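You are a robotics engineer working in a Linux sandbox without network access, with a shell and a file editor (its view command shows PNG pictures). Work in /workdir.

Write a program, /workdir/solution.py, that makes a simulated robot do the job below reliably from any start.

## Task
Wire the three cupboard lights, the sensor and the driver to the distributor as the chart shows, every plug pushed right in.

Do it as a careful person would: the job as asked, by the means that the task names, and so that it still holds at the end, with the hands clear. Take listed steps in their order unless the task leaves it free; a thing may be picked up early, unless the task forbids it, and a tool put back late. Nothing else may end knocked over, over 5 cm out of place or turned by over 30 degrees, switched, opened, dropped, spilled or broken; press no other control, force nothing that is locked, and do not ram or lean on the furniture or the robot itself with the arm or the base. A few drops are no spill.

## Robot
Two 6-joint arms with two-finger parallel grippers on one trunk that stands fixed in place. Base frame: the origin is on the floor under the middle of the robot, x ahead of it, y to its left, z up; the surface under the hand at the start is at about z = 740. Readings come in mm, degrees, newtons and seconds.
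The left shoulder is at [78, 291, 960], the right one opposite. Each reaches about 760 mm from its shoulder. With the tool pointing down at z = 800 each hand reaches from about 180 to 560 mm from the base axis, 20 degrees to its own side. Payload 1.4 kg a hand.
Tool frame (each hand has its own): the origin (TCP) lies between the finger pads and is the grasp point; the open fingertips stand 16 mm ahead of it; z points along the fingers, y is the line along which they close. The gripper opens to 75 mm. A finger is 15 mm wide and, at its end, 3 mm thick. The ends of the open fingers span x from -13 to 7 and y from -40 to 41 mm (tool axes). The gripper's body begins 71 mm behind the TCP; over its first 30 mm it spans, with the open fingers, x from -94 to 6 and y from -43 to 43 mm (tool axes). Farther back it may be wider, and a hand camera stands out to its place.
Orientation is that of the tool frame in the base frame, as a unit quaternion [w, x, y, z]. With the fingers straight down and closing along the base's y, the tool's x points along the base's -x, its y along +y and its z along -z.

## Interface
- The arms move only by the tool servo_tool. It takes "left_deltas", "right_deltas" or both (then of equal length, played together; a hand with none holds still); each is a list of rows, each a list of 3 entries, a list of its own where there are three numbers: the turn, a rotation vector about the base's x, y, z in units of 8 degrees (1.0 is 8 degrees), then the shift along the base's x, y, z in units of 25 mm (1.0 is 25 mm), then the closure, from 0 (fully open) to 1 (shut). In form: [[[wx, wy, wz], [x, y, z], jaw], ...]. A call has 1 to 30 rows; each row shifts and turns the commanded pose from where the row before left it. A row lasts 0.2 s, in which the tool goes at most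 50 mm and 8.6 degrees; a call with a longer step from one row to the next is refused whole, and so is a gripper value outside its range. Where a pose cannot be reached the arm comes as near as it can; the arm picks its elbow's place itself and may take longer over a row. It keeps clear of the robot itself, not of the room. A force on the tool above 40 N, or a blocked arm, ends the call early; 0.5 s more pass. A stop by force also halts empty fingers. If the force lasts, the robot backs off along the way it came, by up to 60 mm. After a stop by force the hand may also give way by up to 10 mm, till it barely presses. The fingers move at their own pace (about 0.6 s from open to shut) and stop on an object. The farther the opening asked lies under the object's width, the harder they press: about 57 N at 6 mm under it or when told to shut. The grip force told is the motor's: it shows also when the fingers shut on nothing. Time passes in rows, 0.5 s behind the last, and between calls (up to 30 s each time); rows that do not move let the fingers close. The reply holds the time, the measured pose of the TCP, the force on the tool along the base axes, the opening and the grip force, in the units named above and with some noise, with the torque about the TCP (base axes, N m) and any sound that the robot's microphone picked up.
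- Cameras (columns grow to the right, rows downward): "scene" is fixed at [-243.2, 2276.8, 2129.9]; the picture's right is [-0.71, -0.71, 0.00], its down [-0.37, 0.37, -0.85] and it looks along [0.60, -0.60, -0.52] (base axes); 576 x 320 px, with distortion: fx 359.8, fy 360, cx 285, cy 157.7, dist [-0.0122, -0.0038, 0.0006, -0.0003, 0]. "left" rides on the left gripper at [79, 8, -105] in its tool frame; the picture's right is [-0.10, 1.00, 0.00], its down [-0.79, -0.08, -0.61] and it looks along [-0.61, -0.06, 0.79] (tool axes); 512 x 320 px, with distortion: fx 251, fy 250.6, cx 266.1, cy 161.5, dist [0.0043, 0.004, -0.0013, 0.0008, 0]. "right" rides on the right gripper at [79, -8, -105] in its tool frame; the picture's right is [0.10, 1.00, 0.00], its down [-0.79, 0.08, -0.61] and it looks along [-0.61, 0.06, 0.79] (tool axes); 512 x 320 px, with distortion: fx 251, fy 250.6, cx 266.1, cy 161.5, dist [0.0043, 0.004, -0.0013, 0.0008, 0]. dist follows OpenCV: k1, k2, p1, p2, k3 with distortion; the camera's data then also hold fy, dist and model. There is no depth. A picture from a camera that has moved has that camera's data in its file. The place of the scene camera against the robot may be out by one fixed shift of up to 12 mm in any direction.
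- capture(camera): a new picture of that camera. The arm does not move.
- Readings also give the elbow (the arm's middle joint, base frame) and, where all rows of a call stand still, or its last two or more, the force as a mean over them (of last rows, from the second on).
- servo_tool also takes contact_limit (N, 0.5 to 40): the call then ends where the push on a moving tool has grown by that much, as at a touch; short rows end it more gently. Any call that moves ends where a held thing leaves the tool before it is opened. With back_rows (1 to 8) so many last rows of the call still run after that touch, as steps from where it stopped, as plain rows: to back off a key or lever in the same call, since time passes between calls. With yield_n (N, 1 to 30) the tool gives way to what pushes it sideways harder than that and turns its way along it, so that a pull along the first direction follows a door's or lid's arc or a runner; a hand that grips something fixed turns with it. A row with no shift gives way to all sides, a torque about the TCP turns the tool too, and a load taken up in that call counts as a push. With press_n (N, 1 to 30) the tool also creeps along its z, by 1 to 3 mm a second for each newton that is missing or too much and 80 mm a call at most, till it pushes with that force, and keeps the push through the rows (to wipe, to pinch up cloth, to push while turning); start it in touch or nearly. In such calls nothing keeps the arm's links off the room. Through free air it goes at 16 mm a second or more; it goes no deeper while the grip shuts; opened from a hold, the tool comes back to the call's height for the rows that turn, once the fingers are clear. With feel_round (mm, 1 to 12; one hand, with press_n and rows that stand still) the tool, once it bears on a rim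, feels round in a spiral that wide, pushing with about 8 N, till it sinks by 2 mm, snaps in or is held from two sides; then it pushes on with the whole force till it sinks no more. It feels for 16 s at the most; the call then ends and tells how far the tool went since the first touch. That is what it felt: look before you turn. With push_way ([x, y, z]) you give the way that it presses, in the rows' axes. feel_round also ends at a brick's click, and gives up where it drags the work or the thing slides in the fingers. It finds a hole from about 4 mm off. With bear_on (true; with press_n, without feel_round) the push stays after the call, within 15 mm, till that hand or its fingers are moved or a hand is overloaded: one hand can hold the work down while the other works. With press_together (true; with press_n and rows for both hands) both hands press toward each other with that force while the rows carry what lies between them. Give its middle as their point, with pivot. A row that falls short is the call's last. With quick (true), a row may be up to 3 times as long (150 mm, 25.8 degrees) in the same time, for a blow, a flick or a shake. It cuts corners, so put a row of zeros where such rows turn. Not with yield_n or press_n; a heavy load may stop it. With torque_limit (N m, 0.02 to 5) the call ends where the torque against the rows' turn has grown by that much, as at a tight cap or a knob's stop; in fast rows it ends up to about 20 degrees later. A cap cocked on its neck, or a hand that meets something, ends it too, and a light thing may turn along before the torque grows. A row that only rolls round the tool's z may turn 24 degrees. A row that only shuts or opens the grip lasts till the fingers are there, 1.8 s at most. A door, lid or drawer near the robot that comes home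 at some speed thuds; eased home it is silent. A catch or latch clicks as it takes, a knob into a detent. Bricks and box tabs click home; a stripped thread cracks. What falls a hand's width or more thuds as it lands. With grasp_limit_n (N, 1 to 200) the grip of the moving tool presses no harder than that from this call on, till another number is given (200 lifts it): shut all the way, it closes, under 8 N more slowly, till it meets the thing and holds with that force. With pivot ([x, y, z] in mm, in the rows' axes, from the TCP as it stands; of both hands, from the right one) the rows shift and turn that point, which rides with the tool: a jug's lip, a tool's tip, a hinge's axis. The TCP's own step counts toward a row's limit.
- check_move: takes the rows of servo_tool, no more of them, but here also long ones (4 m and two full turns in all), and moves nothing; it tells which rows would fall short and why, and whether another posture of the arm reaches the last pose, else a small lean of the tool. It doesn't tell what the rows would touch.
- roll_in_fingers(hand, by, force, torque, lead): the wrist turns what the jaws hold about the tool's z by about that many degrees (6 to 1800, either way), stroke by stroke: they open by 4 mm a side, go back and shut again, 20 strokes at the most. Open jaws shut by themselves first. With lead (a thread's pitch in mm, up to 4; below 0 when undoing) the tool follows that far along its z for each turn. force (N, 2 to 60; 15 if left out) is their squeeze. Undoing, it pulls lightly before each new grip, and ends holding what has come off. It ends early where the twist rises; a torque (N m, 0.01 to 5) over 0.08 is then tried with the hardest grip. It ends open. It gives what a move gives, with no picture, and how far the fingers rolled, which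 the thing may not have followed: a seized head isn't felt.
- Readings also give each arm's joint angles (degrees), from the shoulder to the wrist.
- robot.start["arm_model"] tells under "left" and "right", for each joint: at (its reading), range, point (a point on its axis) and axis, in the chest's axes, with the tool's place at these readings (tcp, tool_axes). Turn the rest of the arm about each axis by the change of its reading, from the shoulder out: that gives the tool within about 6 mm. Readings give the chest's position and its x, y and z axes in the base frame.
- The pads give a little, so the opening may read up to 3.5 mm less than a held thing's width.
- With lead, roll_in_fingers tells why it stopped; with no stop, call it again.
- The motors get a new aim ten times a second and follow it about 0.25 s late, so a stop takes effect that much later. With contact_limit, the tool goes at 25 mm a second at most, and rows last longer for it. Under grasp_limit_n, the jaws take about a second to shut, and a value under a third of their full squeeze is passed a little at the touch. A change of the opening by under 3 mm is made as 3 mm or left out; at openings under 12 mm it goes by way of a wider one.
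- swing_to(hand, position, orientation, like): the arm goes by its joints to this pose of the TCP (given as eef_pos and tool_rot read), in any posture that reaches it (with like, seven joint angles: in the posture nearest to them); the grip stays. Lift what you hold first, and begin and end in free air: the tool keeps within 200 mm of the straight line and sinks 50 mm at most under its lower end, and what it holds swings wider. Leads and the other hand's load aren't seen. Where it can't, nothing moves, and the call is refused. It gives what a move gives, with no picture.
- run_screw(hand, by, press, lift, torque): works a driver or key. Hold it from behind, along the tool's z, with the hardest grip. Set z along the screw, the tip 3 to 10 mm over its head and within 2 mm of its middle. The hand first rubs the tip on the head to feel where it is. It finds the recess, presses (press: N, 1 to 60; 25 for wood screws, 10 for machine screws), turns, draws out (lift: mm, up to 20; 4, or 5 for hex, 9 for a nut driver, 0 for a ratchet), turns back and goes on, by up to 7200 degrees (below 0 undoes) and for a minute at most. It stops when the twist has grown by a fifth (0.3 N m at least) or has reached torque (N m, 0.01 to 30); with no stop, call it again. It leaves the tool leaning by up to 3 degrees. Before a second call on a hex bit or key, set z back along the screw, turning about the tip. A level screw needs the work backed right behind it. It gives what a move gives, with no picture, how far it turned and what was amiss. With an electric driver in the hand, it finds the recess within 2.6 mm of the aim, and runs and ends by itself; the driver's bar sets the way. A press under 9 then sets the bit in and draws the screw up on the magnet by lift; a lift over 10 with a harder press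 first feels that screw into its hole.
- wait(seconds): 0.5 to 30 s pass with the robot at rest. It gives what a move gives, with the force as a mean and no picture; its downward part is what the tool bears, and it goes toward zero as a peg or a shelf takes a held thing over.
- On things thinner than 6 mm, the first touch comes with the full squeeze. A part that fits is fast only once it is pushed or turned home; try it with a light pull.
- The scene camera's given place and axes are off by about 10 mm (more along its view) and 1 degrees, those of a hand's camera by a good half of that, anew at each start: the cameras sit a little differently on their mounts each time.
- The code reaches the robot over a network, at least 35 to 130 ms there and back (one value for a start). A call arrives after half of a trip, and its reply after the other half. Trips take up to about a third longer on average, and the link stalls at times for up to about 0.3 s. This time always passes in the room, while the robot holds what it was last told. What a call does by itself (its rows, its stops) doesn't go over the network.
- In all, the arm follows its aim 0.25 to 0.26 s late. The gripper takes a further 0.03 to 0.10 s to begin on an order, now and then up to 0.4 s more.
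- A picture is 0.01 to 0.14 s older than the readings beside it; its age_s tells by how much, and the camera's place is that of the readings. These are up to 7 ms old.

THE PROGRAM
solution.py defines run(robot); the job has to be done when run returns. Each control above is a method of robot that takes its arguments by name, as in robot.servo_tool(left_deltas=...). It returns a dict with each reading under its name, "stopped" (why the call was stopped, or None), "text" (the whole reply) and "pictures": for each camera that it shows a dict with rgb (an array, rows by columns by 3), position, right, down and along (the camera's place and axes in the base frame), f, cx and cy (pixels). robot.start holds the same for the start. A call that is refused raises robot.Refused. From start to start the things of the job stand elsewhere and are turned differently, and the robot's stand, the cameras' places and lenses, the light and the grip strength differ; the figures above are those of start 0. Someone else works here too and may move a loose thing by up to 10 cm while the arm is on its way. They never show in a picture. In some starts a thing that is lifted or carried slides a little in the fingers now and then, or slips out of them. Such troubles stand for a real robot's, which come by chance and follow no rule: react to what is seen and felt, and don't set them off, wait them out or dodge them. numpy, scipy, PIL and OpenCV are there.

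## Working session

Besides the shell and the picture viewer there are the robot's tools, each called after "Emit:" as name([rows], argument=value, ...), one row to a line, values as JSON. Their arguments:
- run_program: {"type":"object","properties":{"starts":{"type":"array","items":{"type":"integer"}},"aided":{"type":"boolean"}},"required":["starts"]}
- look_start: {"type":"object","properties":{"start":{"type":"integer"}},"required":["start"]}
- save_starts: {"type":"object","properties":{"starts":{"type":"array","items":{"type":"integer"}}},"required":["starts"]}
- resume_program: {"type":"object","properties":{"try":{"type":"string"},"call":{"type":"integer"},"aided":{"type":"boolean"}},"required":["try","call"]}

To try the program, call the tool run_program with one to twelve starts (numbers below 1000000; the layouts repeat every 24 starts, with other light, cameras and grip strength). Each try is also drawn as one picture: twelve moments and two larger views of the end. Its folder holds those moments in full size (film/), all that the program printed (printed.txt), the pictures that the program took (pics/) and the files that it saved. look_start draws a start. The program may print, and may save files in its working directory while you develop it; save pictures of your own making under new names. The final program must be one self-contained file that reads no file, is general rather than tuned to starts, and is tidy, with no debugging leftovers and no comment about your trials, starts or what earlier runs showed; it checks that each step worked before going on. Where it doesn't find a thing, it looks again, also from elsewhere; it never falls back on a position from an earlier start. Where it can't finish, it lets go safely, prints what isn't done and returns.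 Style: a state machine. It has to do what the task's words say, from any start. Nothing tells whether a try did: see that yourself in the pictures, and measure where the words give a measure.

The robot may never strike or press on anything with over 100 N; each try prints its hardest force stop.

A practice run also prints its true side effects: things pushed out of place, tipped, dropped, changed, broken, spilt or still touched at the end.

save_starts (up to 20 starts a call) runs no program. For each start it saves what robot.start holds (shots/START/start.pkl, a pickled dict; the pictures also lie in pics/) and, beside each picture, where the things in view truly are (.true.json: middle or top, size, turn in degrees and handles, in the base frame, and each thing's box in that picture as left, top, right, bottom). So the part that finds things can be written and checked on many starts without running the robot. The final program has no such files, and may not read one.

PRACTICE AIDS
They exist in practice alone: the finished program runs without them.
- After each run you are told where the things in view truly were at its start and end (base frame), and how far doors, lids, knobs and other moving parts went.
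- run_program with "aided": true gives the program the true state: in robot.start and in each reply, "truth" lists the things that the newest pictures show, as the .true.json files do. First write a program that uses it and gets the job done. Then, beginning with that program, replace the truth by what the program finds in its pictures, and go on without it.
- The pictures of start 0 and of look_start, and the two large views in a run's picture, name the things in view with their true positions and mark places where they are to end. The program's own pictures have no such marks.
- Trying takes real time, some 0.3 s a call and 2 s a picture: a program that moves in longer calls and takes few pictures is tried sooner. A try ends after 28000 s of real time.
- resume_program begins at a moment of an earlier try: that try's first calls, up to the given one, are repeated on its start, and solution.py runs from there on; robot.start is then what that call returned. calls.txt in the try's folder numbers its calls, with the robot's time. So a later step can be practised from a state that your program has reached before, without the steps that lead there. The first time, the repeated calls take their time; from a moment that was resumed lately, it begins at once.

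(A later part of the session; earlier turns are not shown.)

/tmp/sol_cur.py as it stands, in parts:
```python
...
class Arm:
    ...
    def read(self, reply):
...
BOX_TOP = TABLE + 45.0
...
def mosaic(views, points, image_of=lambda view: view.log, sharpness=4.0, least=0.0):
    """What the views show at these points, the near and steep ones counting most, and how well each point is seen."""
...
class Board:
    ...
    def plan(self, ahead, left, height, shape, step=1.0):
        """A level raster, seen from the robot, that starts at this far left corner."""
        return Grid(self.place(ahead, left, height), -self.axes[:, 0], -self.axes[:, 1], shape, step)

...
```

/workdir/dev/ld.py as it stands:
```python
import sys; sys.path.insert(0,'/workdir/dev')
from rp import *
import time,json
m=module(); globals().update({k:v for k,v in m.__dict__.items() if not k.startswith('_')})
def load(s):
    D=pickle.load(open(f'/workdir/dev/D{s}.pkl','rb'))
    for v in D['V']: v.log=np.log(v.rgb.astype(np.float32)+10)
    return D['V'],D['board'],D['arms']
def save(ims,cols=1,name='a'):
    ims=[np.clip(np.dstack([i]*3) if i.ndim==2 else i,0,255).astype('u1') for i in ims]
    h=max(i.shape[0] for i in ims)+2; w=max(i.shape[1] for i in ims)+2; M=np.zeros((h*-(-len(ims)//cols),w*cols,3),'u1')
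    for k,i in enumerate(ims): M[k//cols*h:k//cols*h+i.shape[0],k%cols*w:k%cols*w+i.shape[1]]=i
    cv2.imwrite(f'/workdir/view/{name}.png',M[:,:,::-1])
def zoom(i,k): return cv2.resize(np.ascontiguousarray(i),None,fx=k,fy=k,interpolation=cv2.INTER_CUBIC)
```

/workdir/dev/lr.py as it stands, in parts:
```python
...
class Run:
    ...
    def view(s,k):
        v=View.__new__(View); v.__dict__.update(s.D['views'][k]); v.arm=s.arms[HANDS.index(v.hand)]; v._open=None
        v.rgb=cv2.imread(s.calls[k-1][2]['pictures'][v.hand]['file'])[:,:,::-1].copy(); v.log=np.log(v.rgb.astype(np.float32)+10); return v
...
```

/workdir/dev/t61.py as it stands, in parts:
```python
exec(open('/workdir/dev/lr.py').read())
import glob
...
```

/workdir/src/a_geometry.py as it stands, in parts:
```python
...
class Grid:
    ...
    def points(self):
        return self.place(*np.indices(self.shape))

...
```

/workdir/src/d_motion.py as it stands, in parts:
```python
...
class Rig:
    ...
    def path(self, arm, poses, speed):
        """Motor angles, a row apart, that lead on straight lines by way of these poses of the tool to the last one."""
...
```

Emit:
run_program(starts=[256,257,258,259,260,261,262,263,264,265,277,467])

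```text
start 256: the program ran to its end; ended at 1321 s after 789 calls; force stops 0; side effects: none; picture: runs/053_start256/film.png
truly, at the start (base frame, mm): white lead middle [282.0, 125.0, 742.0]; white plug middle [270.0, 360.0, 746.0], turned -81.0 degrees; white plug middle [296.0, -111.0, 746.0], turned 83.0 degrees; white lead middle [472.0, 194.0, 742.0]; white plug middle [476.0, 431.0, 746.0], turned -100.0 degrees; white plug middle [468.0, -42.0, 746.0], turned 65.0 degrees; white lead middle [419.0, 74.0, 742.0]; white plug middle [373.0, 303.0, 746.0], turned -84.0 degrees; white plug middle [466.0, -156.0, 746.0], turned 79.0 degrees; black lead middle [395.0, 162.0, 744.0]; black plug middle [412.0, 314.0, 746.0], turned -48.0 degrees; black plug middle [376.0, 10.0, 746.0], turned 45.0 degrees; red lead middle [431.0, -188.0, 747.0]; red plug middle [348.0, -200.0, 746.0], turned 67.0 degrees; wiring chart middle [702.0, 285.0, 872.0], turned -88.0 degrees
truly, at the end (base frame, mm): white lead middle [348.0, -111.0, 753.0]; white plug middle [468.0, -20.0, 770.0], turned 19.0 degrees; white plug middle [468.0, -195.0, 771.0], turned -144.0 degrees; white lead middle [351.0, 178.0, 752.0]; white plug middle [468.0, 76.0, 771.0], turned 55.0 degrees; white lead middle [389.0, 154.0, 750.0]; white plug middle [468.0, 12.0, 771.0], turned -5.0 degrees; black lead middle [389.0, 127.0, 758.0]; black plug middle [470.0, 167.0, 771.0], turned 157.0 degrees; black plug middle [470.0, 108.0, 771.0], turned 96.0 degrees; red lead middle [406.0, -78.0, 756.0]; red plug middle [468.0, -52.0, 772.0], turned -154.0 degrees; blue rag middle [38.0, -629.0, 843.0], its own corners [[142.0, -509.0, 843.0], [-75.0, -523.0, 844.0], [-63.0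, -742.0, 843.0], [155.0, -729.0, 844.0]], 100% lying open
Could not see how the plug sits in the fingers: it hangs askew in the fingers.
Done: all nine plugs are in.

start 257: the program ran to its end; ended at 1374 s after 812 calls; force stops 0; side effects: none; picture: runs/053_start257/film.png
truly, at the start (base frame, mm): white lead middle [371.0, 158.0, 743.0]; white plug middle [426.0, 387.0, 746.0], turned -68.0 degrees; white plug middle [304.0, -68.0, 746.0], turned 18.0 degrees; white lead middle [328.0, 100.0, 742.0]; white plug middle [326.0, 336.0, 746.0], turned -102.0 degrees; white plug middle [336.0, -135.0, 746.0], turned 66.0 degrees; white lead middle [312.0, 53.0, 744.0]; white plug middle [264.0, 283.0, 746.0], turned -101.0 degrees; white plug middle [379.0, -172.0, 746.0], turned -144.0 degrees; black lead middle [446.0, 72.0, 743.0]; black plug middle [420.0, 224.0, 746.0], turned -103.0 degrees; black plug middle [468.0, -80.0, 746.0], turned 110.0 degrees; red lead middle [415.0, -199.0, 747.0]; red plug middle [318.0, -241.0, 746.0], turned 24.0 degrees
truly, at the end (base frame, mm): white lead middle [359.0, 162.0, 754.0]; white plug middle [468.0, 75.0, 771.0], turned -12.0 degrees; white lead middle [387.0, 170.0, 753.0]; white plug middle [468.0, 12.0, 771.0], turned 61.0 degrees; white lead middle [415.0, -49.0, 755.0]; white plug middle [468.0, -21.0, 771.0], turned 145.0 degrees; white plug middle [468.0, -195.0, 771.0], turned -89.0 degrees; black lead middle [388.0, 144.0, 758.0]; black plug middle [470.0, 167.0, 771.0], turned 0.0 degrees; black plug middle [470.0, 108.0, 771.0], turned 80.0 degrees; red lead middle [404.0, -91.0, 758.0]; red plug middle [468.0, -52.0, 771.0], turned -143.0 degrees; blue rag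 middle [38.0, -629.0, 843.0], its own corners [[142.0, -509.0, 843.0], [-75.0, -523.0, 844.0], [-63.0, -742.0, 843.0], [155.0, -729.0, 844.0]], 100% lying open
Done: all nine plugs are in.

start 258: the program ran to its end; ended at 1116 s after 650 calls; force stops 0; side effects: none; picture: runs/053_start258/film.png
truly, at the start (base frame, mm): white lead middle [330.0, 192.0, 743.0]; white plug middle [336.0, 428.0, 746.0], turned 180.0 degrees; white plug middle [327.0, -43.0, 746.0], turned 117.0 degrees; white lead middle [306.0, 107.0, 742.0]; white plug middle [343.0, 339.0, 746.0], turned -161.0 degrees; white plug middle [282.0, -128.0, 746.0], turned 63.0 degrees; white lead middle [429.0, 124.0, 742.0]; white plug middle [448.0, 360.0, 746.0], turned -119.0 degrees; white plug middle [411.0, -111.0, 746.0], turned 63.0 degrees; black lead middle [440.0, 106.0, 743.0]; black plug middle [450.0, 259.0, 746.0], turned 141.0 degrees; black plug middle [426.0, -47.0, 746.0], turned -113.0 degrees; red lead middle [438.0, -192.0, 747.0]; red plug middle [361.0, -211.0, 746.0], turned 52.0 degrees; wiring chart middle [725.0, 308.0, 872.0], turned -86.0 degrees; manifold leaflet middle [709.0, -160.0, 873.0], turned 90.0 degrees
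truly, at the end (base frame, mm): white lead middle [375.0, 157.0, 755.0]; white plug middle [468.0, 325.0, 771.0], turned -86.0 degrees; white plug middle [468.0, 11.0, 771.0], turned 12.0 degrees; white lead middle [364.0, -72.0, 752.0]; white plug middle [468.0, -20.0, 771.0], turned 146.0 degrees; white plug middle [468.0, -195.0, 771.0], turned -117.0 degrees; white lead middle [383.0, 173.0, 757.0]; white plug middle [468.0, 241.0, 771.0], turned 17.0 degrees; white plug middle [468.0, 75.0, 771.0], turned -132.0 degrees; black lead middle [394.0, 153.0, 755.0]; black plug middle [470.0, 167.0, 771.0], turned -149.0 degrees; black plug middle [470.0, 108.0, 771.0], turned 27.0 degrees; red lead middle [405.0, -82.0, 756.0]; red plug middle [468.0, -52.0, 772.0], turned -161.0 degrees; blue rag middle [38.0, -629.0, 843.0], its own corners [[142.0, -509.0, 843.0], [-75.0, -523.0, 844.0], [-63.0, -742.0, 843.0], [155.0, -729.0, 844.0]], 100% lying open
Done: all nine plugs are in.

start 259: the program ran to its end; ended at 1017 s after 611 calls; force stops 0; side effects: none; picture: runs/053_start259/film.png
truly, at the start (base frame, mm): white lead middle [279.0, 34.0, 742.0]; white plug middle [289.0, 270.0, 746.0], turned -86.0 degrees; white plug middle [270.0, -202.0, 746.0], turned 77.0 degrees; white lead middle [327.0, 134.0, 742.0]; white plug middle [297.0, 368.0, 746.0], turned -91.0 degrees; white plug middle [357.0, -100.0, 746.0], turned 78.0 degrees; white lead middle [372.0, 132.0, 742.0]; white plug middle [335.0, 365.0, 746.0], turned -102.0 degrees; white plug middle [409.0, -102.0, 746.0], turned 82.0 degrees; black lead middle [431.0, 107.0, 743.0]; black plug middle [414.0, 260.0, 746.0], turned -106.0 degrees; black plug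 middle [446.0, -46.0, 746.0], turned 107.0 degrees; red lead middle [428.0, -204.0, 747.0]; red plug middle [345.0, -248.0, 746.0], turned 21.0 degrees
truly, at the end (base frame, mm): white lead middle [348.0, -105.0, 753.0]; white plug middle [467.0, -20.0, 771.0], turned 65.0 degrees; white plug middle [468.0, -195.0, 772.0], turned -157.0 degrees; white lead middle [372.0, 169.0, 752.0]; white plug middle [468.0, 325.0, 771.0], turned -114.0 degrees; white plug middle [468.0, 12.0, 771.0], turned 96.0 degrees; white lead middle [409.0, 162.0, 752.0]; white plug middle [468.0, 241.0, 771.0], turned 144.0 degrees; white plug middle [468.0, 76.0, 771.0], turned 150.0 degrees; black lead middle [387.0, 143.0, 758.0]; black plug middle [470.0, 167.0, 771.0], turned 149.0 degrees; black plug middle [470.0, 108.0, 771.0], turned 83.0 degrees; red lead middle [406.0, -98.0, 757.0]; red plug middle [468.0, -52.0, 771.0], turned -22.0 degrees; blue rag middle [38.0, -629.0, 843.0], its own corners [[143.0, -509.0, 843.0], [-75.0, -523.0, 844.0], [-62.0, -742.0, 843.0], [155.0, -729.0, 844.0]], 100% lying open
Done: all nine plugs are in.

start 260: the program ran to its end; ended at 1557 s after 986 calls; force stops 0; side effects: none; picture: runs/053_start260/film.png
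truly, at the start (base frame, mm): white lead middle [331.0, 200.0, 742.0]; white plug middle [336.0, 436.0, 746.0], turned -76.0 degrees; white plug middle [332.0, -36.0, 746.0], turned 78.0 degrees; white lead middle [400.0, 99.0, 743.0]; white plug middle [349.0, 328.0, 746.0], turned -65.0 degrees; white plug middle [468.0, -125.0, 746.0], turned 47.0 degrees; white lead middle [440.0, 130.0, 742.0]; white plug middle [466.0, 363.0, 746.0], turned -109.0 degrees; white plug middle [406.0, -101.0, 746.0], turned 57.0 degrees; black lead middle [465.0, 117.0, 743.0]; black plug middle [467.0, 271.0, 746.0], turned -113.0 degrees; black plug middle [460.0, -36.0, 746.0], turned 98.0 degrees; red lead middle [414.0, -187.0, 747.0]; red plug middle [319.0, -194.0, 746.0], turned 66.0 degrees; manifold leaflet middle [709.0, -160.0, 873.0], turned 90.0 degrees
truly, at the end (base frame, mm): white lead middle [357.0, -75.0, 757.0]; white plug middle [468.0, -20.0, 771.0], turned 25.0 degrees; white plug middle [468.0, -195.0, 771.0], turned -175.0 degrees; white lead middle [393.0, 159.0, 754.0]; white plug middle [468.0, 12.0, 771.0], turned 176.0 degrees; white lead middle [435.0, 175.0, 752.0]; white plug middle [468.0, 76.0, 771.0], turned 132.0 degrees; black lead middle [388.0, 145.0, 757.0]; black plug middle [471.0, 167.0, 771.0], turned 137.0 degrees; black plug middle [470.0, 108.0, 771.0], turned 6.0 degrees; red lead middle [408.0, -100.0, 765.0]; red plug middle [468.0, -52.0, 772.0], turned -175.0 degrees; blue rag middle [38.0, -629.0, 843.0], its own corners [[142.0, -509.0, 843.0], [-75.0, -523.0, 844.0], [-63.0, -742.0, 843.0], [155.0, -729.0, 844.0]], 100% lying open
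Could not see how the plug sits in the fingers: it hangs askew in the fingers.
Could not plug it in: the plug does not go home.
Could not see how the plug sits in the fingers: it hangs askew in the fingers.
Done: all nine plugs are in.

start 261: the program ran to its end; ended at 1176 s after 705 calls; force stops 0; side effects: none; picture: runs/053_start261/film.png
truly, at the start (base frame, mm): white lead middle [279.0, 136.0, 742.0]; white plug middle [301.0, 371.0, 746.0], turned -89.0 degrees; white plug middle [258.0, -99.0, 746.0], turned 74.0 degrees; white lead middle [319.0, 99.0, 742.0]; white plug middle [334.0, 335.0, 746.0], turned -102.0 degrees; white plug middle [305.0, -136.0, 746.0], turned 67.0 degrees; white lead middle [380.0, 45.0, 742.0]; white plug middle [381.0, 281.0, 746.0], turned -111.0 degrees; white plug middle [378.0, -192.0, 746.0], turned 72.0 degrees; black lead middle [442.0, 25.0, 743.0]; black plug middle [414.0, 176.0, 746.0], turned -102.0 degrees; black plug middle [467.0, -126.0, 746.0], turned 111.0 degrees; red lead middle [429.0, -204.0, 747.0]; red plug middle [344.0, -252.0, 746.0], turned 27.0 degrees; blue rag middle [38.0, -629.0, 843.0], its own corners [[142.0, -509.0, 843.0], [-75.0, -523.0, 844.0], [-63.0, -742.0, 843.0], [155.0, -729.0, 844.0]], 100% lying open
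truly, at the end (base frame, mm): white lead middle [349.0, -112.0, 753.0]; white plug middle [468.0, -20.0, 771.0], turned 163.0 degrees; white plug middle [468.0, -195.0, 771.0], turned -156.0 degrees; white lead middle [371.0, 168.0, 752.0]; white plug middle [468.0, 12.0, 771.0], turned -76.0 degrees; white lead middle [429.0, 121.0, 752.0]; white plug middle [468.0, 76.0, 772.0], turned -172.0 degrees; black lead middle [391.0, 136.0, 756.0]; black plug middle [470.0, 167.0, 771.0], turned 168.0 degrees; black plug middle [470.0, 108.0, 771.0], turned -80.0 degrees; red lead middle [405.0, -89.0, 758.0]; red plug middle [468.0, -52.0, 771.0], turned -97.0 degrees; blue rag middle [38.0, -629.0, 843.0], its own corners [[142.0, -509.0, 843.0], [-75.0, -523.0, 844.0], [-63.0, -742.0, 843.0], [155.0, -729.0, 844.0]], 100% lying open
Done: all nine plugs are in.

start 262: the program ran to its end; ended at 1140 s after 716 calls; force stops 0; side effects: none; picture: runs/053_start262/film.png
truly, at the start (base frame, mm): white lead middle [263.0, 122.0, 742.0]; white plug middle [255.0, 358.0, 746.0], turned -82.0 degrees; white plug middle [273.0, -115.0, 746.0], turned 82.0 degrees; white lead middle [333.0, 88.0, 742.0]; white plug middle [354.0, 323.0, 746.0], turned -104.0 degrees; white plug middle [314.0, -148.0, 746.0], turned 66.0 degrees; white lead middle [386.0, 77.0, 742.0]; white plug middle [385.0, 314.0, 746.0], turned -111.0 degrees; white plug middle [386.0, -159.0, 746.0], turned 73.0 degrees; black lead middle [455.0, 147.0, 743.0]; black plug middle [472.0, 300.0, 746.0], turned -119.0 degrees; black plug middle [435.0, -5.0, 746.0], turned 94.0 degrees; red lead middle [435.0, -194.0, 747.0]; red plug middle [356.0, -220.0, 746.0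], turned 50.0 degrees
truly, at the end (base frame, mm): white lead middle [348.0, -105.0, 753.0]; white plug middle [468.0, -20.0, 771.0], turned -3.0 degrees; white plug middle [468.0, -195.0, 771.0], turned -134.0 degrees; white lead middle [372.0, 169.0, 752.0]; white plug middle [468.0, 12.0, 771.0], turned 17.0 degrees; white lead middle [425.0, 129.0, 752.0]; white plug middle [468.0, 76.0, 771.0], turned -149.0 degrees; black lead middle [388.0, 135.0, 759.0]; black plug middle [470.0, 167.0, 771.0], turned -50.0 degrees; black plug middle [470.0, 108.0, 771.0], turned 67.0 degrees; red lead middle [405.0, -84.0, 759.0]; red plug middle [468.0, -52.0, 771.0], turned -149.0 degrees; blue rag middle [38.0, -629.0, 843.0], its own corners [[142.0, -509.0, 843.0], [-75.0, -523.0, 844.0], [-63.0, -742.0, 843.0], [155.0, -729.0, 844.0]], 100% lying open
Done: all nine plugs are in.

start 263: the program ran to its end; ended at 416 s after 348 calls; force stops 0; side effects: none; picture: runs/053_start263/film.png
truly, at the start (base frame, mm): white lead middle [311.0, 148.0, 742.0]; white plug middle [314.0, 384.0, 746.0], turned -85.0 degrees; white plug middle [310.0, -88.0, 746.0], turned 79.0 degrees; white lead middle [449.0, 140.0, 742.0]; white plug middle [432.0, 376.0, 746.0], turned -95.0 degrees; white plug middle [466.0, -96.0, 746.0], turned 70.0 degrees; white lead middle [421.0, 58.0, 742.0]; white plug middle [389.0, 292.0, 746.0], turned -104.0 degrees; white plug middle [452.0, -176.0, 746.0], turned 89.0 degrees; black lead middle [430.0, 98.0, 744.0]; black plug middle [429.0, 251.0, 746.0], turned 176.0 degrees; black plug middle [403.0, -52.0, 746.0], turned 83.0 degrees; red lead middle [399.0, -190.0, 747.0]; red plug middle [290.0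, -220.0, 746.0], turned 119.0 degrees; manifold leaflet middle [709.0, -160.0, 873.0], turned 90.0 degrees
truly, at the end (base frame, mm): white lead middle [311.0, 148.0, 742.0]; white plug middle [466.0, -96.0, 746.0], turned 70.0 degrees; white lead middle [421.0, 58.0, 742.0]; white plug middle [452.0, -176.0, 746.0], turned 89.0 degrees; red lead middle [399.0, -190.0, 747.0]; red plug middle [290.0, -220.0, 746.0], turned 119.0 degrees; blue rag middle [38.0, -629.0, 843.0], its own corners [[143.0, -509.0, 843.0], [-75.0, -523.0, 844.0], [-62.0, -742.0, 843.0], [155.0, -729.0, 844.0]], 100% lying open
Could not read the chart: no two readings agree.
Could not read the chart: no two readings agree.
Could not read the chart: no two readings agree.
Could not read the chart: no two readings agree.
Could not read the chart: no two readings agree.
Could not read the chart: no two readings agree.
Could not read the chart: no two readings agree.
Could not read the chart: no two readings agree.
Could not read the chart: no two readings agree.
Could not read the chart: no two readings agree.
Could not read the chart: no two readings agree.
Could not read the chart: no two readings agree.
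Could not read the chart: no two readings agree.
Could not read the chart: no two readings agree.
Could not read the chart: no two readings agree.
Could not read the chart: no two readings agree.
Could not read the chart: no two readings agree.
Could not read the chart: no two readings agree.
Could not read the chart: no two readings agree.
Could not read the chart: no two readings agree.
Could not read the chart: no two readings agree.
Could not read the chart: no two readings agree.
Could not read the chart: no two readings agree.
Could not read the chart: no two readings agree.
Could not read the chart: no two readings agree.
Could not read the chart: no two readings agree.
Could not read the chart: no two readings agree.
Could not read the chart: no two readings agree.
Could not read the chart: no two readings agree.
Could not read the chart: no two readings agree.
Could not read the chart: no two readings agree.
Not done: nothing is wired.

start 264: the program ran to its end; ended at 1113 s after 669 calls; force stops 0; side effects: none; picture: runs/053_start264/film.png
truly, at the start (base frame, mm): white lead middle [280.0, 91.0, 742.0]; white plug middle [305.0, 326.0, 746.0], turned -90.0 degrees; white plug middle [257.0, -144.0, 746.0], turned 74.0 degrees; white lead middle [370.0, 23.0, 742.0]; white plug middle [359.0, 259.0, 746.0], turned -43.0 degrees; white plug middle [378.0, -213.0, 746.0], turned 49.0 degrees; white lead middle [387.0, 132.0, 742.0]; white plug middle [361.0, 367.0, 746.0], turned -106.0 degrees; white plug middle [412.0, -103.0, 746.0], turned 77.0 degrees; black lead middle [470.0, 166.0, 743.0]; black plug middle [469.0, 319.0, 746.0], turned -112.0 degrees; black plug middle [469.0, 12.0, 746.0], turned 101.0 degrees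; red lead middle [401.0, -192.0, 747.0]; red plug middle [294.0, -222.0, 746.0], turned -170.0 degrees
truly, at the end (base frame, mm): white lead middle [348.0, -104.0, 753.0]; white plug middle [468.0, -20.0, 771.0], turned -97.0 degrees; white plug middle [468.0, -195.0, 771.0], turned -145.0 degrees; white lead middle [421.0, 160.0, 756.0]; white plug middle [468.0, 12.0, 771.0], turned -147.0 degrees; white lead middle [412.0, 153.0, 752.0]; white plug middle [468.0, 76.0, 772.0], turned -178.0 degrees; black lead middle [388.0, 147.0, 757.0]; black plug middle [470.0, 167.0, 771.0], turned -155.0 degrees; black plug middle [470.0, 108.0, 771.0], turned 25.0 degrees; red lead middle [405.0, -94.0, 758.0]; red plug middle [468.0, -52.0, 772.0], turned -178.0 degrees; blue rag middle [38.0, -629.0, 843.0], its own corners [[143.0, -509.0, 843.0], [-75.0, -523.0, 844.0], [-62.0, -742.0, 843.0], [155.0, -729.0, 844.0]], 100% lying open
Done: all nine plugs are in.

start 265: the program ran to its end; ended at 1088 s after 684 calls; force stops 0; side effects: none; picture: runs/053_start265/film.png
truly, at the start (base frame, mm): white lead middle [304.0, 142.0, 742.0]; white plug middle [313.0, 377.0, 746.0], turned -88.0 degrees; white plug middle [304.0, -93.0, 746.0], turned 80.0 degrees; white lead middle [297.0, 76.0, 743.0]; white plug middle [355.0, 299.0, 746.0], turned -122.0 degrees; white plug middle [266.0, -149.0, 746.0], turned 58.0 degrees; white lead middle [411.0, 117.0, 742.0]; white plug middle [441.0, 352.0, 746.0], turned -110.0 degrees; white plug middle [379.0, -117.0, 746.0], turned 61.0 degrees; black lead middle [419.0, 73.0, 744.0]; black plug middle [402.0, 224.0, 746.0], turned -88.0 degrees; black plug middle [424.0, -79.0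, 746.0], turned 136.0 degrees; red lead middle [410.0, -192.0, 747.0]; red plug middle [305.0, -226.0, 746.0], turned 56.0 degrees; manifold leaflet middle [709.0, -160.0, 873.0], turned 90.0 degrees
truly, at the end (base frame, mm): white lead middle [372.0, 167.0, 752.0]; white plug middle [468.0, 325.0, 771.0], turned -66.0 degrees; white plug middle [468.0, 12.0, 771.0], turned -16.0 degrees; white lead middle [348.0, -106.0, 753.0]; white plug middle [468.0, -20.0, 771.0], turned 32.0 degrees; white plug middle [468.0, -195.0, 772.0], turned 178.0 degrees; white lead middle [421.0, 136.0, 753.0]; white plug middle [468.0, 241.0, 771.0], turned -138.0 degrees; white plug middle [468.0, 75.0, 771.0], turned -94.0 degrees; black lead middle [393.0, 127.0, 758.0]; black plug middle [470.0, 167.0, 771.0], turned -117.0 degrees; black plug middle [470.0, 108.0, 771.0], turned -92.0 degrees; red lead middle [405.0, -85.0, 759.0]; red plug middle [468.0, -52.0, 772.0], turned 177.0 degrees; blue rag middle [38.0, -629.0, 843.0], its own corners [[142.0, -509.0, 843.0], [-75.0, -523.0, 844.0], [-63.0, -742.0, 843.0], [155.0, -729.0, 844.0]], 100% lying open
Done: all nine plugs are in.

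start 277: the program ran to its end; ended at 1489 s after 943 calls; force stops 0; side effects: none; picture: runs/053_start277/film.png
truly, at the start (base frame, mm): white lead middle [280.0, 129.0, 742.0]; white plug middle [286.0, 365.0, 746.0], turned -85.0 degrees; white plug middle [276.0, -107.0, 746.0], turned 78.0 degrees; white lead middle [396.0, 188.0, 742.0]; white plug middle [455.0, 417.0, 746.0], turned -125.0 degrees; white plug middle [339.0, -41.0, 746.0], turned 48.0 degrees; white lead middle [464.0, 39.0, 742.0]; white plug middle [467.0, 275.0, 746.0], turned -109.0 degrees; white plug middle [457.0, -197.0, 746.0], turned 70.0 degrees; black lead middle [448.0, 130.0, 743.0]; black plug middle [445.0, 283.0, 746.0], turned -114.0 degrees; black plug middle [454.0, -24.0, 746.0], turned 108.0 degrees; red lead middle [417.0, -201.0, 747.0]; red plug middle [324.0, -241.0, 746.0], turned 15.0 degrees; wiring chart middle [708.0, 300.0, 872.0], turned -92.0 degrees
truly, at the end (base frame, mm): white lead middle [348.0, -104.0, 753.0]; white plug middle [468.0, -20.0, 771.0], turned 81.0 degrees; white plug middle [468.0, -195.0, 772.0], turned -169.0 degrees; white lead middle [356.0, 135.0, 751.0]; white plug middle [468.0, 12.0, 771.0], turned 97.0 degrees; white lead middle [409.0, 172.0, 753.0]; white plug middle [468.0, 76.0, 771.0], turned 89.0 degrees; black lead middle [386.0, 141.0, 757.0]; black plug middle [470.0, 167.0, 771.0], turned 113.0 degrees; black plug middle [470.0, 108.0, 771.0], turned 83.0 degrees; red lead middle [405.0, -94.0, 758.0]; red plug middle [468.0, -52.0, 772.0], turned -178.0 degrees; blue rag middle [38.0, -629.0, 843.0], its own corners [[142.0, -509.0, 843.0], [-75.0, -523.0, 844.0], [-63.0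, -742.0, 843.0], [155.0, -729.0, 844.0]], 100% lying open
Could not choose the next plug: no hand can take the white plug.
Could not choose the next plug: no hand can take the white plug.
Could not choose the next plug: no hand can take the white plug.
Could not choose the next plug: no hand can take the white plug.
Could not choose the next plug: no hand can take the white plug.
Could not choose the next plug: no hand can take the white plug.
Could not choose the next plug: no hand can take the white plug.
Could not choose the next plug: no hand can take the white plug.
Could not pick up the plug: something lies under the fingers.
Done: all nine plugs are in.

start 467: the program ran to its end; ended at 2078 s after 1134 calls; force stops 0; side effects: none; picture: runs/053_start467/film.png
truly, at the start (base frame, mm): white lead middle [486.0, -97.0, 742.0]; white plug middle [302.0, -246.0, 746.0], turned 28.0 degrees; white lead middle [571.0, -217.0, 742.0]; white plug middle [407.0, -388.0, 746.0], turned 26.0 degrees; white lead middle [495.0, -194.0, 742.0]; white plug middle [332.0, -365.0, 746.0], turned 31.0 degrees; black lead middle [559.0, -173.0, 743.0]; black plug middle [447.0, -278.0, 746.0], turned 55.0 degrees; red lead middle [310.0, -446.0, 747.0]; red plug middle [226.0, -413.0, 746.0], turned 6.0 degrees
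truly, at the end (base frame, mm): white lead middle [309.0, -325.0, 752.0]; white plug middle [458.0, -345.0, 771.0], turned -81.0 degrees; white plug middle [334.0, -469.0, 771.0], turned -113.0 degrees; white lead middle [480.0, -176.0, 754.0]; white plug middle [643.0, -161.0, 771.0], turned -134.0 degrees; white plug middle [526.0, -277.0, 771.0], turned -25.0 degrees; white lead middle [524.0, -152.0, 750.0]; white plug middle [703.0, -101.0, 770.0], turned 39.0 degrees; white plug middle [481.0, -322.0, 771.0], turned -33.0 degrees; black lead middle [512.0, -176.0, 757.0]; black plug middle [592.0, -215.0, 771.0], turned -165.0 degrees; black plug middle [550.0, -256.0, 771.0], turned -114.0 degrees; red lead middle [370.0, -346.0, 758.0]; red plug middle [436.0, -368.0, 771.0], turned 167.0 degrees; manifold leaflet middle [530.0, -615.0, 873.0], turned 45.0 degrees
Could not look closely at the plug: the white plug is not where it was.
Could not look closely at the plug: the white plug is not where it was.
Could not look closely at the plug: the white plug is not where it was.
Could not look closely at the plug: the black plug is not where it was.
Could not look closely at the plug: the white plug is not where it was.
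Could not plug it in: the plug does not go home.
Could not look closely at the plug: the white plug is not where it was.
Could not look closely at the plug: the white plug is not where it was.
Could not look closely at the plug: the white plug is not where it was.
Could not push a plug home again: something lies under the fingers.
Done: all nine plugs are in.
```

```bash
cd /workdir; cat src/f_chart.py; grep "chart\|board\|survey" runs/053_start263/log.txt | cut -c1-150 | grep -v TROUBLE | awk '{$1="";$2="";print}' | sort | uniq -c | sort -rn | cut -c1-200 | head; grep -n "chart" runs/053_start263/log.txt | head -8; python3 - <<'E'
import cv2,glob,numpy as np,os
fs=sorted(glob.glob('/workdir/runs/053_start263/pics/*.png'),key=lambda f:int(os.path.basename(f).split('_')[0]))[-4:]
ims=[cv2.resize(cv2.imread(f)[::-1,::-1],None,fx=1.5,fy=1.5,interpolation=cv2.INTER_CUBIC) for f in fs]
cv2.imwrite('/workdir/view/a.png',np.vstack([np.hstack(ims[:2]),np.hstack(ims[2:])]))
E
```

```text
# ----------------------------------------------------------------------------------------------------------------
# The chart: five rows, each a coloured label, a line, a dot and the name of a terminal
# ----------------------------------------------------------------------------------------------------------------

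CHART_FOOT, CHART_LEAN = 138.0, 33.0
DIGITS = "1234"


def tint(log_rgb, paper):
    """The typical colour of some pixels against that of white paper, without their brightness."""
    colour = np.median(log_rgb, 0) - paper
    return colour - colour.mean()


def find_dots(ink):
    """The (row, column) of the chart's five dots in a picture of it at 1 mm a pixel, or None."""
    above, below = [np.roll(blur(ink, 1.5), shift, 0) for shift in (-14, 14)]
    dots = cv2.dilate(cv2.erode(ink, disc(4)) - np.maximum(above, below), disc(2))
    best, found = 0.15, None
    for pitch, slant in itertools.product(np.arange(40.0, 51.0), np.arange(-6.0, 7.0)):
        offsets = np.outer(np.arange(-2, 3), (pitch, slant)).astype(int)
        weakest = np.min([np.roll(dots, -offset, (0, 1)) for offset in offsets], 0)[105:-105, 250:-60]
        if weakest.max() > best:
            best, found = weakest.max(), offsets + np.unravel_index(weakest.argmax(), weakest.shape) + (105, 250)
    return found


def read_digit(window, prints):
    """The digit whose print on the distributor looks like this part of the chart, or None."""
    likeness = [max(cv2.matchTemplate(window, cv2.resize(digit, None, fx=scale, fy=scale), cv2.TM_CCOEFF_NORMED).max()
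                    for scale in (0.62, 0.68, 0.74)) for digit in prints]
    second, first = np.sort(likeness)[-2:]
    note("   digit", np.round(likeness, 2))  #DBG
    return DIGITS[np.argmax(likeness)] if first > 0.7 and first > second + 0.05 else None


def read_chart(view, board, views):
    """The terminal for each lamp as this view shows the chart, or None. The other views show the boxes' tops."""
    up = board.axes @ frame(0.0, 90.0 - CHART_LEAN)[:, 0]
    grid = Grid(board.place(CHART_FOOT, 540.0, TABLE) + 350.0 * up, -up, -board.axes[:, 1], (380, 520))
    colour, seen = view.sample(grid.points())
    grey = colour.mean(2)
    ink = (blur(cv2.dilate(grey, disc(14)), 5.0) - grey) * seen
    dots = find_dots(ink)
    if dots is None:
        return None
    along = np.arange(-140.0, -25.0)
    slope = max(np.arange(-0.15, 0.15, 0.005), key=lambda rise: lookup(
        blur(ink, 1.5), dots[:, 1:] + along, dots[:, :1] + rise * along).mean())
    paper = np.median(np.vstack([colour[row - 15:row + 15, column + 50:column + 70].reshape(-1, 3)
                                 for row, column in dots[:3]]), 0)
    along, across = np.meshgrid(np.arange(-250, -160), np.arange(-13, 14))
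    labels = []
    for row, column in dots:
        cells = ((row + slope * along + across).astype(int).clip(0, len(grey) - 1), (column + along).clip(0))
        labels.append(tint(colour[cells][seen[cells]], paper) if seen[cells].mean() > 0.25 else np.zeros(3))

    def top(ahead, left, shape):
        return mosaic(views, board.plan(ahead, left, BOX_TOP + 1.0, shape, 0.5).points(), sharpness=16.0)[0]

    prints = [top(34.0, TERMINALS[digit] + 11.0, (56, 44)).mean(2) for digit in DIGITS]
    white = np.median(top(54.0, 90.0, (100, 360)).reshape(-1, 3), 0)
    wiring = {}
    for lamp in LAMPS:
        label = tint(top(20.0, lamp + 26.0, (30, 104)).reshape(-1, 3), white)
        alike = [each @ label / (max(norm(each), 0.12) * max(norm(label), 0.1)) for each in labels]
        note("   lamp", lamp, np.round(alike, 2), label)  #DBG
        row, column = dots[np.argmax(alike)]
        window = np.s_[max(row - 26, 0):row + 27, column + 8:column + 54]
        if max(alike) < 0.75 or seen[window].mean() < 0.95:
            return None
        wiring[lamp] = read_digit(grey[window], prints)
    return wiring if len(set(wiring.values()) - {None}) == len(LAMPS) else None
    124   chart None
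      1   survey [1685, 1087] 143 [ 0.56 0.22 -0.39 -1.94 0.79 -0.28 0.19 -0.08 1.93 3.34 -0.05 0.04 -0.1 -0.47 -0.46 -0.85 -1.98 -0.23 -1.24]
      1   board [493.98 25.98 0. ] -0.5 0.72471136
      1   board [492.4 24.33 0. ] -0.15 [0.01 0. 0. 2.21] 143 143 0.28
      1   board [492.4 24.33 0. ] -0.15 [0. 0. 0. 2.21] 143 143 0.28
      1   board [492.4 24.33 0. ] -0.15 [-1.57 -1.67 0.01 2.21] 145 145 0.28
16:[70 105s] chart None
23:[72 106s] chart None
30:[74 109s] chart None
32:[76 111s] chart None
37:[79 114s] chart None
39:[81 116s] chart None
41:[83 118s] chart None
43:[85 121s] chart None
```

View /workdir/view/a.png

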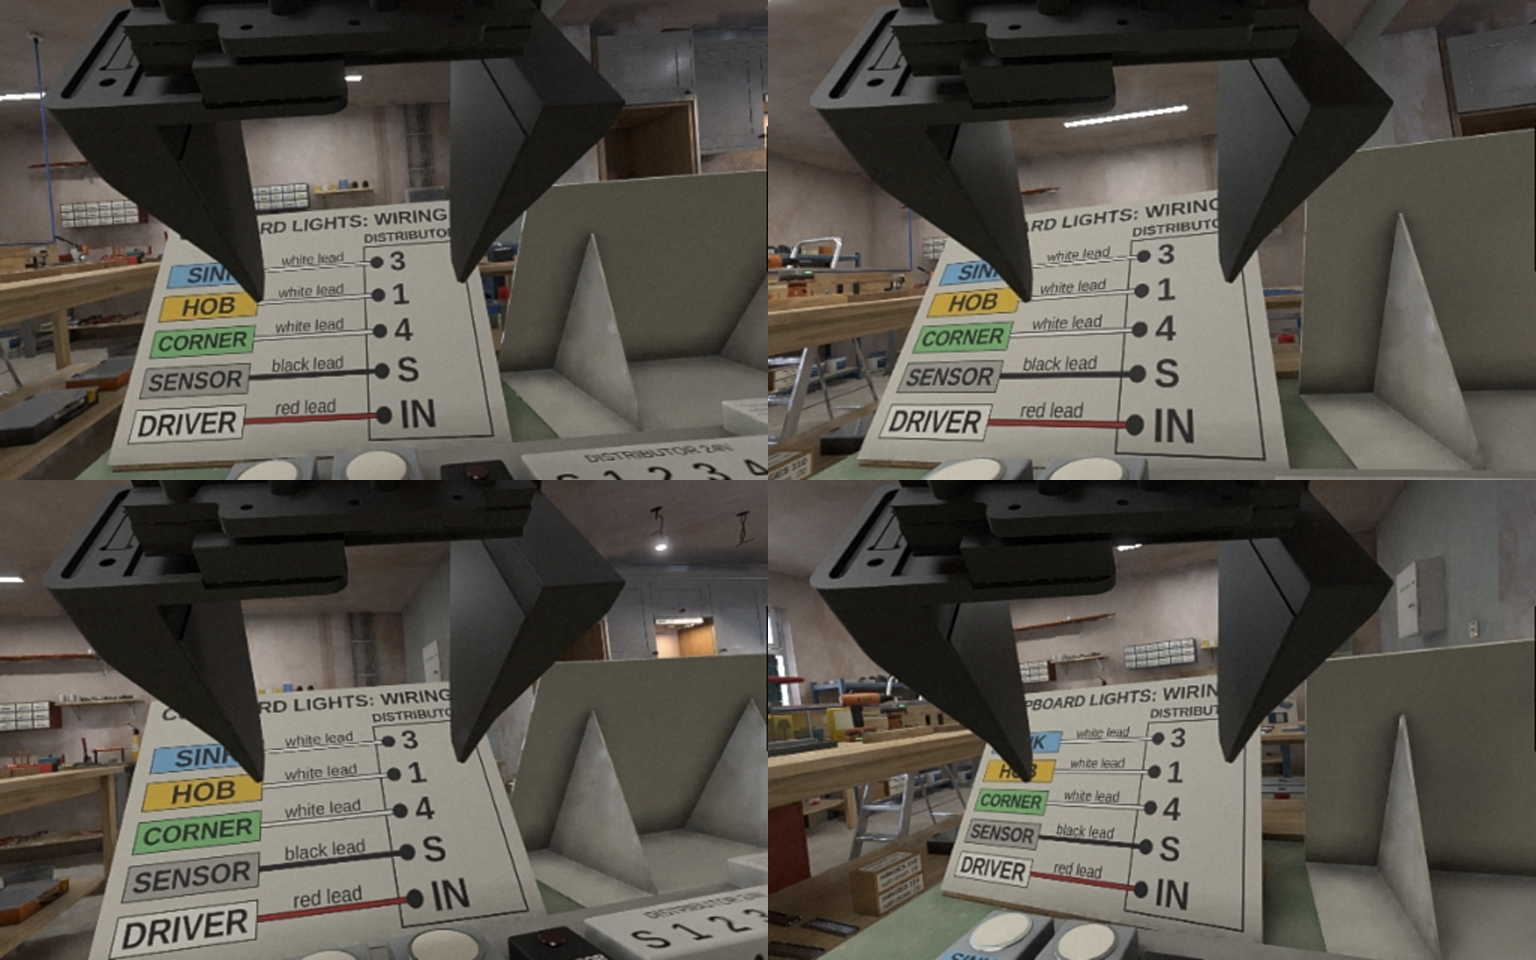

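```bash
cd /workdir && sed -n 8,60p runs/053_start263/log.txt | cut -c1-150; grep -h "digit" runs/053_*/log.txt runs/041_*/log.txt runs/033_*/log.txt runs/032_*/log.txt | python3 -c "
import sys,re,numpy as np
A=np.array([[float(x) for x in re.findall(r'-?\d+\.\d*',l.split('digit')[1])] for l in sys.stdin])
S=np.sort(A,1)
for d in range(4):
    m=A.argmax(1)==d
    if m.any(): print(d+1,m.sum(),'first',np.percentile(S[m,-1],[0,5,25,50,100]).round(2),'margin',np.percentile(S[m,-1]-S[m,-2],[0,5,25,50,100]).round(2))
"; cat dev/lr.py | head -40
```

```text
[68 100s] survey [1685, 1087] 143 [ 0.56  0.22 -0.39 -1.94  0.79 -0.28  0.19 -0.08  1.93  3.34 -0.05  0.04 -0.1  -0.47 -0.46 -0.85 -1.98 -0.23 -1.24] 
[68 100s] == CHART
[70 105s]    lamp 297.0 [ 1.   -0.89  0.19  0.03  0.04] [-0.22  0.02  0.2 ]
[70 105s]    digit [0.61 0.65 0.96 0.64]
[70 105s]    lamp 213.0 [-0.92  1.    0.27 -0.04 -0.05] [ 0.35  0.2  -0.56]
[70 105s]    digit [0.72 0.59 0.75 0.72]
[70 105s]    lamp -223.0 [ 0.02  0.39  0.99 -0.03 -0.02] [-0.1   0.21 -0.11]
[70 105s]    digit [0.55 0.51 0.62 0.96]
[70 105s] chart None
[72 106s]    lamp 297.0 [ 1.   -0.89  0.17  0.08  0.06] [-0.22  0.02  0.2 ]
[72 106s]    digit [0.6  0.61 0.96 0.65]
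[72 106s]    lamp 213.0 [-0.9   1.    0.28 -0.08 -0.06] [ 0.35  0.2  -0.56]
[72 106s]    digit [0.71 0.58 0.77 0.7 ]
[72 106s]    lamp -223.0 [ 0.06  0.39  0.99 -0.02 -0.02] [-0.1   0.21 -0.11]
[72 106s]    digit [0.58 0.51 0.62 0.97]
[72 106s] chart None
[74 109s]    lamp 297.0 [ 1.   -0.89  0.22  0.1   0.08] [-0.22  0.02  0.2 ]
[74 109s]    digit [0.57 0.65 0.95 0.64]
[74 109s]    lamp 213.0 [-0.91  1.    0.24 -0.11 -0.09] [ 0.35  0.2  -0.56]
[74 109s]    digit [0.68 0.58 0.77 0.71]
[74 109s]    lamp -223.0 [ 0.04  0.39  0.99 -0.04 -0.04] [-0.1   0.21 -0.11]
[74 109s]    digit [0.57 0.5  0.63 0.96]
[74 109s] chart None
[76 111s]    lamp 297.0 [ 0.   -0.89  0.18  0.04  0.04] [-0.22  0.02  0.2 ]
[76 111s] chart None
[76 111s] TROUBLE CHART no two readings agree
[76 111s] == RECOVER
[77 113s] == CHART
[79 114s]    lamp 297.0 [ 0.   -0.9   0.16  0.06  0.07] [-0.22  0.02  0.2 ]
[79 114s] chart None
[81 116s]    lamp 297.0 [ 0.   -0.89  0.17  0.09  0.09] [-0.22  0.02  0.2 ]
[81 116s] chart None
[83 118s]    lamp 297.0 [ 1.   -0.89  0.2   0.07  0.11] [-0.22  0.02  0.2 ]
[83 118s] chart None
[85 121s]    lamp 297.0 [ 1.   -0.89  0.15  0.06  0.06] [-0.22  0.02  0.2 ]
[85 121s] chart None
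[85 121s] TROUBLE CHART no two readings agree
[85 121s] == RECOVER
[86 122s] == CHART
[88 125s]    lamp 297.0 [ 1.   -0.89  0.18  0.07  0.11] [-0.22  0.02  0.2 ]
[88 125s]    digit [0.61 0.62 0.95 0.66]
[88 125s]    lamp 213.0 [-0.91  1.    0.27 -0.08 -0.11] [ 0.35  0.2  -0.56]
[88 125s]    digit [0.7  0.59 0.77 0.66]
[88 125s]    lamp -223.0 [ 0.05  0.39  0.99 -0.03 -0.02] [-0.1   0.21 -0.11]
[88 125s]    digit [0.56 0.5  0.62 0.96]
[88 125s] chart None
[90 126s]    lamp 297.0 [ 1.   -0.9   0.17  0.06  0.07] [-0.22  0.02  0.2 ]
[90 126s]    digit [0.62 0.62 0.97 0.64]
[90 126s]    lamp 213.0 [-0.91  1.    0.29 -0.07 -0.07] [ 0.35  0.2  -0.56]
[90 126s]    digit [0.68 0.57 0.76 0.69]
[90 126s]    lamp -223.0 [ 0.03  0.38  0.99 -0.03 -0.02] [-0.1   0.21 -0.11]
[90 126s]    digit [0.57 0.5  0.62 0.97]
[90 126s] chart None
1 86 first [0.86 0.89 0.93 0.95 0.98] margin [0.11 0.14 0.19 0.22 0.33]
3 248 first [0.74 0.76 0.77 0.95 0.98] margin [0.03 0.04 0.07 0.2  0.34]
4 167 first [0.93 0.95 0.96 0.96 0.99] margin [0.27 0.29 0.32 0.33 0.36]
"""lr: R=Run(name): .board .arms .view(call) .groups() of consecutive scans"""
exec(open('/workdir/dev/ld.py').read())
import re
class Run:
    def __init__(s,name):
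        s.d='/workdir/runs/'+name; s.name=name; s.start,s.calls=m._history(s.d); s.D=pickle.load(open(s.d+'/views.pkl','rb')); s.board=Board(*s.D['board'])
        s.arms=[Arm(s.start,h) for h in HANDS]
        for a in s.arms: a.__dict__.update(s.D['arms'][a.hand]); a.model=m._long(a.model)
        s.log=open(s.d+'/log.txt').read().splitlines()
    def view(s,k):
        v=View.__new__(View); v.__dict__.update(s.D['views'][k]); v.arm=s.arms[HANDS.index(v.hand)]; v._open=None
        v.rgb=cv2.imread(s.calls[k-1][2]['pictures'][v.hand]['file'])[:,:,::-1].copy(); v.log=np.log(v.rgb.astype(np.float32)+10); return v
    def states(s,name):
        """lists of capture calls within each visit of that state"""
        marks=[(int(l[1:].split()[0]),l.split('== ')[1].strip()) for l in s.log if '] == ' in l]+[(10**6,'')]
        return [g for (a,n),(b,_) in zip(marks,marks[1:]) if n==name and (g:=[k for k in s.D['views'] if a<k<=b])]
def outline(im,v,p,colour,k=1,off=(0,0)):
    pts=np.column_stack(v.project(p.place(*BODY.T))); pts=(pts-off+.5)*k-.5
    for i,j in itertools.combinations(range(8),2):
        if (BODY[i]!=BODY[j]).sum()==1 and (BODY[i,2]>0 or BODY[j,2]>0): cv2.line(im,np.int32(pts[i]*8),np.int32(pts[j]*8),colour,1,cv2.LINE_AA,3)
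    a=(np.column_stack(v.project(p.place(np.array([13,13+PIN[p.colour]]))))-off+.5)*k-.5; cv2.line(im,np.int32(a[0]*8),np.int32(a[1]*8),colour,1,cv2.LINE_AA,3)
```

```bash
cd /workdir && cat > dev/t62.py <<'E'
exec(open('/workdir/dev/lr.py').read())
R=Run('053_start263'); ks=[k for k in R.D['views'] if k<=68]; V=[R.view(k) for k in ks]; b=R.board
P=b.plan(34.0,48+11.0+10,BOX_TOP+1.0,(56,280),0.5).points()
ims=[np.exp(mosaic(V,P,sharpness=16.0)[0])-10]
for k,v in zip(ks,V):
    im,q=mosaic([v],P)
    if q.max()>0.55:
        im=np.ascontiguousarray((np.exp(im)-10).clip(0,255)); cv2.putText(im,f"{k} {q.max():.2f}",(2,10),0,.35,(255,0,0)); ims.append(im)
save([zoom(i.astype('f4'),2).clip(0,255).astype('u1') for i in ims],2,'a')
E
python3 dev/t62.py; sed -n 110,213p src/a_geometry.py
```

```text
    padded = np.zeros((2, -(-count // 1024) * 1024), np.float32)
    padded[0, :count], padded[1, :count] = np.ravel(u), np.ravel(v)
    values = cv2.remap(image, *padded.reshape(2, -1, 1024), cv2.INTER_LINEAR, borderMode=cv2.BORDER_REPLICATE)
    return values.reshape((-1,) + image.shape[2:])[:count].reshape(shape + image.shape[2:])


class Grid:
    """A raster on a plane: cell [row, column] lies at origin + step * (row * down + column * right)."""

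    def __init__(self, origin, down, right, shape, step=1.0):
        self.origin, self.down, self.right = vec(origin), vec(down), vec(right)
        self.shape, self.step = shape, step

    def place(self, row, column):
        return self.origin + self.step * (np.multiply.outer(row, self.down) + np.multiply.outer(column, self.right))

    def points(self):
        return self.place(*np.indices(self.shape))

    def cell(self, points):
        offset = (points - self.origin) / self.step
        return offset @ self.down, offset @ self.right


# The finger as (z, front x, thickness) in the tool frame, from its end to the gripper's body.
FINGER = ((16.0, -5.5, 2.5), (-12.0, -31.0, 7.5), (-36.0, -53.0, 16.0), (-52.0, -80.0, 22.0), (-62.0, -94.0, 22.0))
FINGER_BACK = 6.5
FINGERTIP = np.array([FINGER_BACK, 0.0, FINGER[0][0]])


def finger_slices(gap):
    """The corners of the convex pieces of both fingers and of the gripper's body, in the tool frame."""
    pieces = [np.array([(x, side * (gap / 2 + y), z) for z, front, thick in pair
                        for x in (front, FINGER_BACK) for y in (0.0, thick)])
              for side in (-1, 1) for pair in zip(FINGER, FINGER[1:])]
    half = max(45.0, gap / 2 + 22.0)
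    return pieces + [np.array(list(itertools.product((-94.0, 7.0), (-half, half), (-57.0, -80.0))))]


class View:
    """A picture of a hand's camera with the arm's posture and the best estimate of where the camera was."""

    def __init__(self, picture, arm):
        self.arm, self.gap, self.posture = arm, arm.gap, arm.posture()
        self.rgb = np.ascontiguousarray(picture["rgb"])
        self.log = np.log(self.rgb.astype(np.float32) + 10.0)
        self.lens = np.array([[picture["f"], 0, picture["cx"]], [0, picture.get("fy", picture["f"]), picture["cy"]],
                              [0, 0, 1.0]])
        self.dist = vec(picture.get("dist", np.zeros(5)))
        self.slack = np.zeros(6)
        self.update()

    def update(self):
        """Places the tool and the camera by the arm's model and this picture's own correction."""
        tcp, axes = self.arm.true_pose(self.posture)
        eye, lens_axes = self.arm.camera()
        spin = turn(self.slack[3:])
        self.tool = spin @ axes
        self.eye, self.axes = tcp + axes @ eye + self.slack[:3], self.tool @ lens_axes
        self.tcp = self.eye - self.tool @ eye
        self._open = None

    def project(self, points):
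        local = (points - self.eye) @ self.axes
        depth = np.maximum(local[..., 2], 1.0)
        x, y = np.clip(local[..., 0] / depth, -3, 3), np.clip(local[..., 1] / depth, -3, 3)
        k1, k2, p1, p2, k3 = self.dist
        r2 = np.minimum(x * x + y * y, 2.0)
        radial = 1 + r2 * (k1 + r2 * (k2 + r2 * k3))
        u = self.lens[0, 0] * (x * radial + 2 * p1 * x * y + p2 * (r2 + 2 * x * x)) + self.lens[0, 2]
        v = self.lens[1, 1] * (y * radial + p1 * (r2 + 2 * y * y) + 2 * p2 * x * y) + self.lens[1, 2]
        return np.where(local[..., 2] > 1.0, u, -1e3), v

    def undistort(self, pixels):
        return cv2.undistortPoints(np.reshape(pixels, (-1, 1, 2)).astype(float), self.lens, self.dist).reshape(-1, 2)

    def on_plane(self, pixels, point, normal=UP):
        """Where the rays through these pixels meet a plane."""
        flat = self.undistort(pixels)
        rays = np.c_[flat, np.ones(len(flat))] @ self.axes.T
        return self.eye + rays * (((point - self.eye) @ normal) / (rays @ normal))[:, None]

    def hand_mask(self):
        mask = np.zeros(self.rgb.shape[:2], np.uint8)
        for piece in finger_slices(self.gap):
            corners = np.column_stack(self.project(self.tcp + piece @ self.tool.T))
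            cv2.fillConvexPoly(mask, cv2.convexHull(np.round(corners * 8).astype(np.int32)), 1, shift=3)
        return mask

    def open_mask(self):
        """1 where the picture shows the room and 0 on the hand itself and at the rim."""
        if self._open is None:
            self._open = (~grow(self.hand_mask(), self.arm.hand_margin)).astype(np.float32)
            self._open[[0, -1]] = self._open[:, [0, 1, -1]] = 0.0
        return self._open

    def sample(self, points, image=None):
        """The colours (logarithmic, unless another image is given) at these points and whether they are in view."""
        u, v = self.project(points)
        return lookup(self.log if image is None else image, u, v), lookup(self.open_mask(), u, v) > 0.99


def greenness(log_rgb):
    return log_rgb[..., 1] - 0.5 * (log_rgb[..., 0] + log_rgb[..., 2])
```

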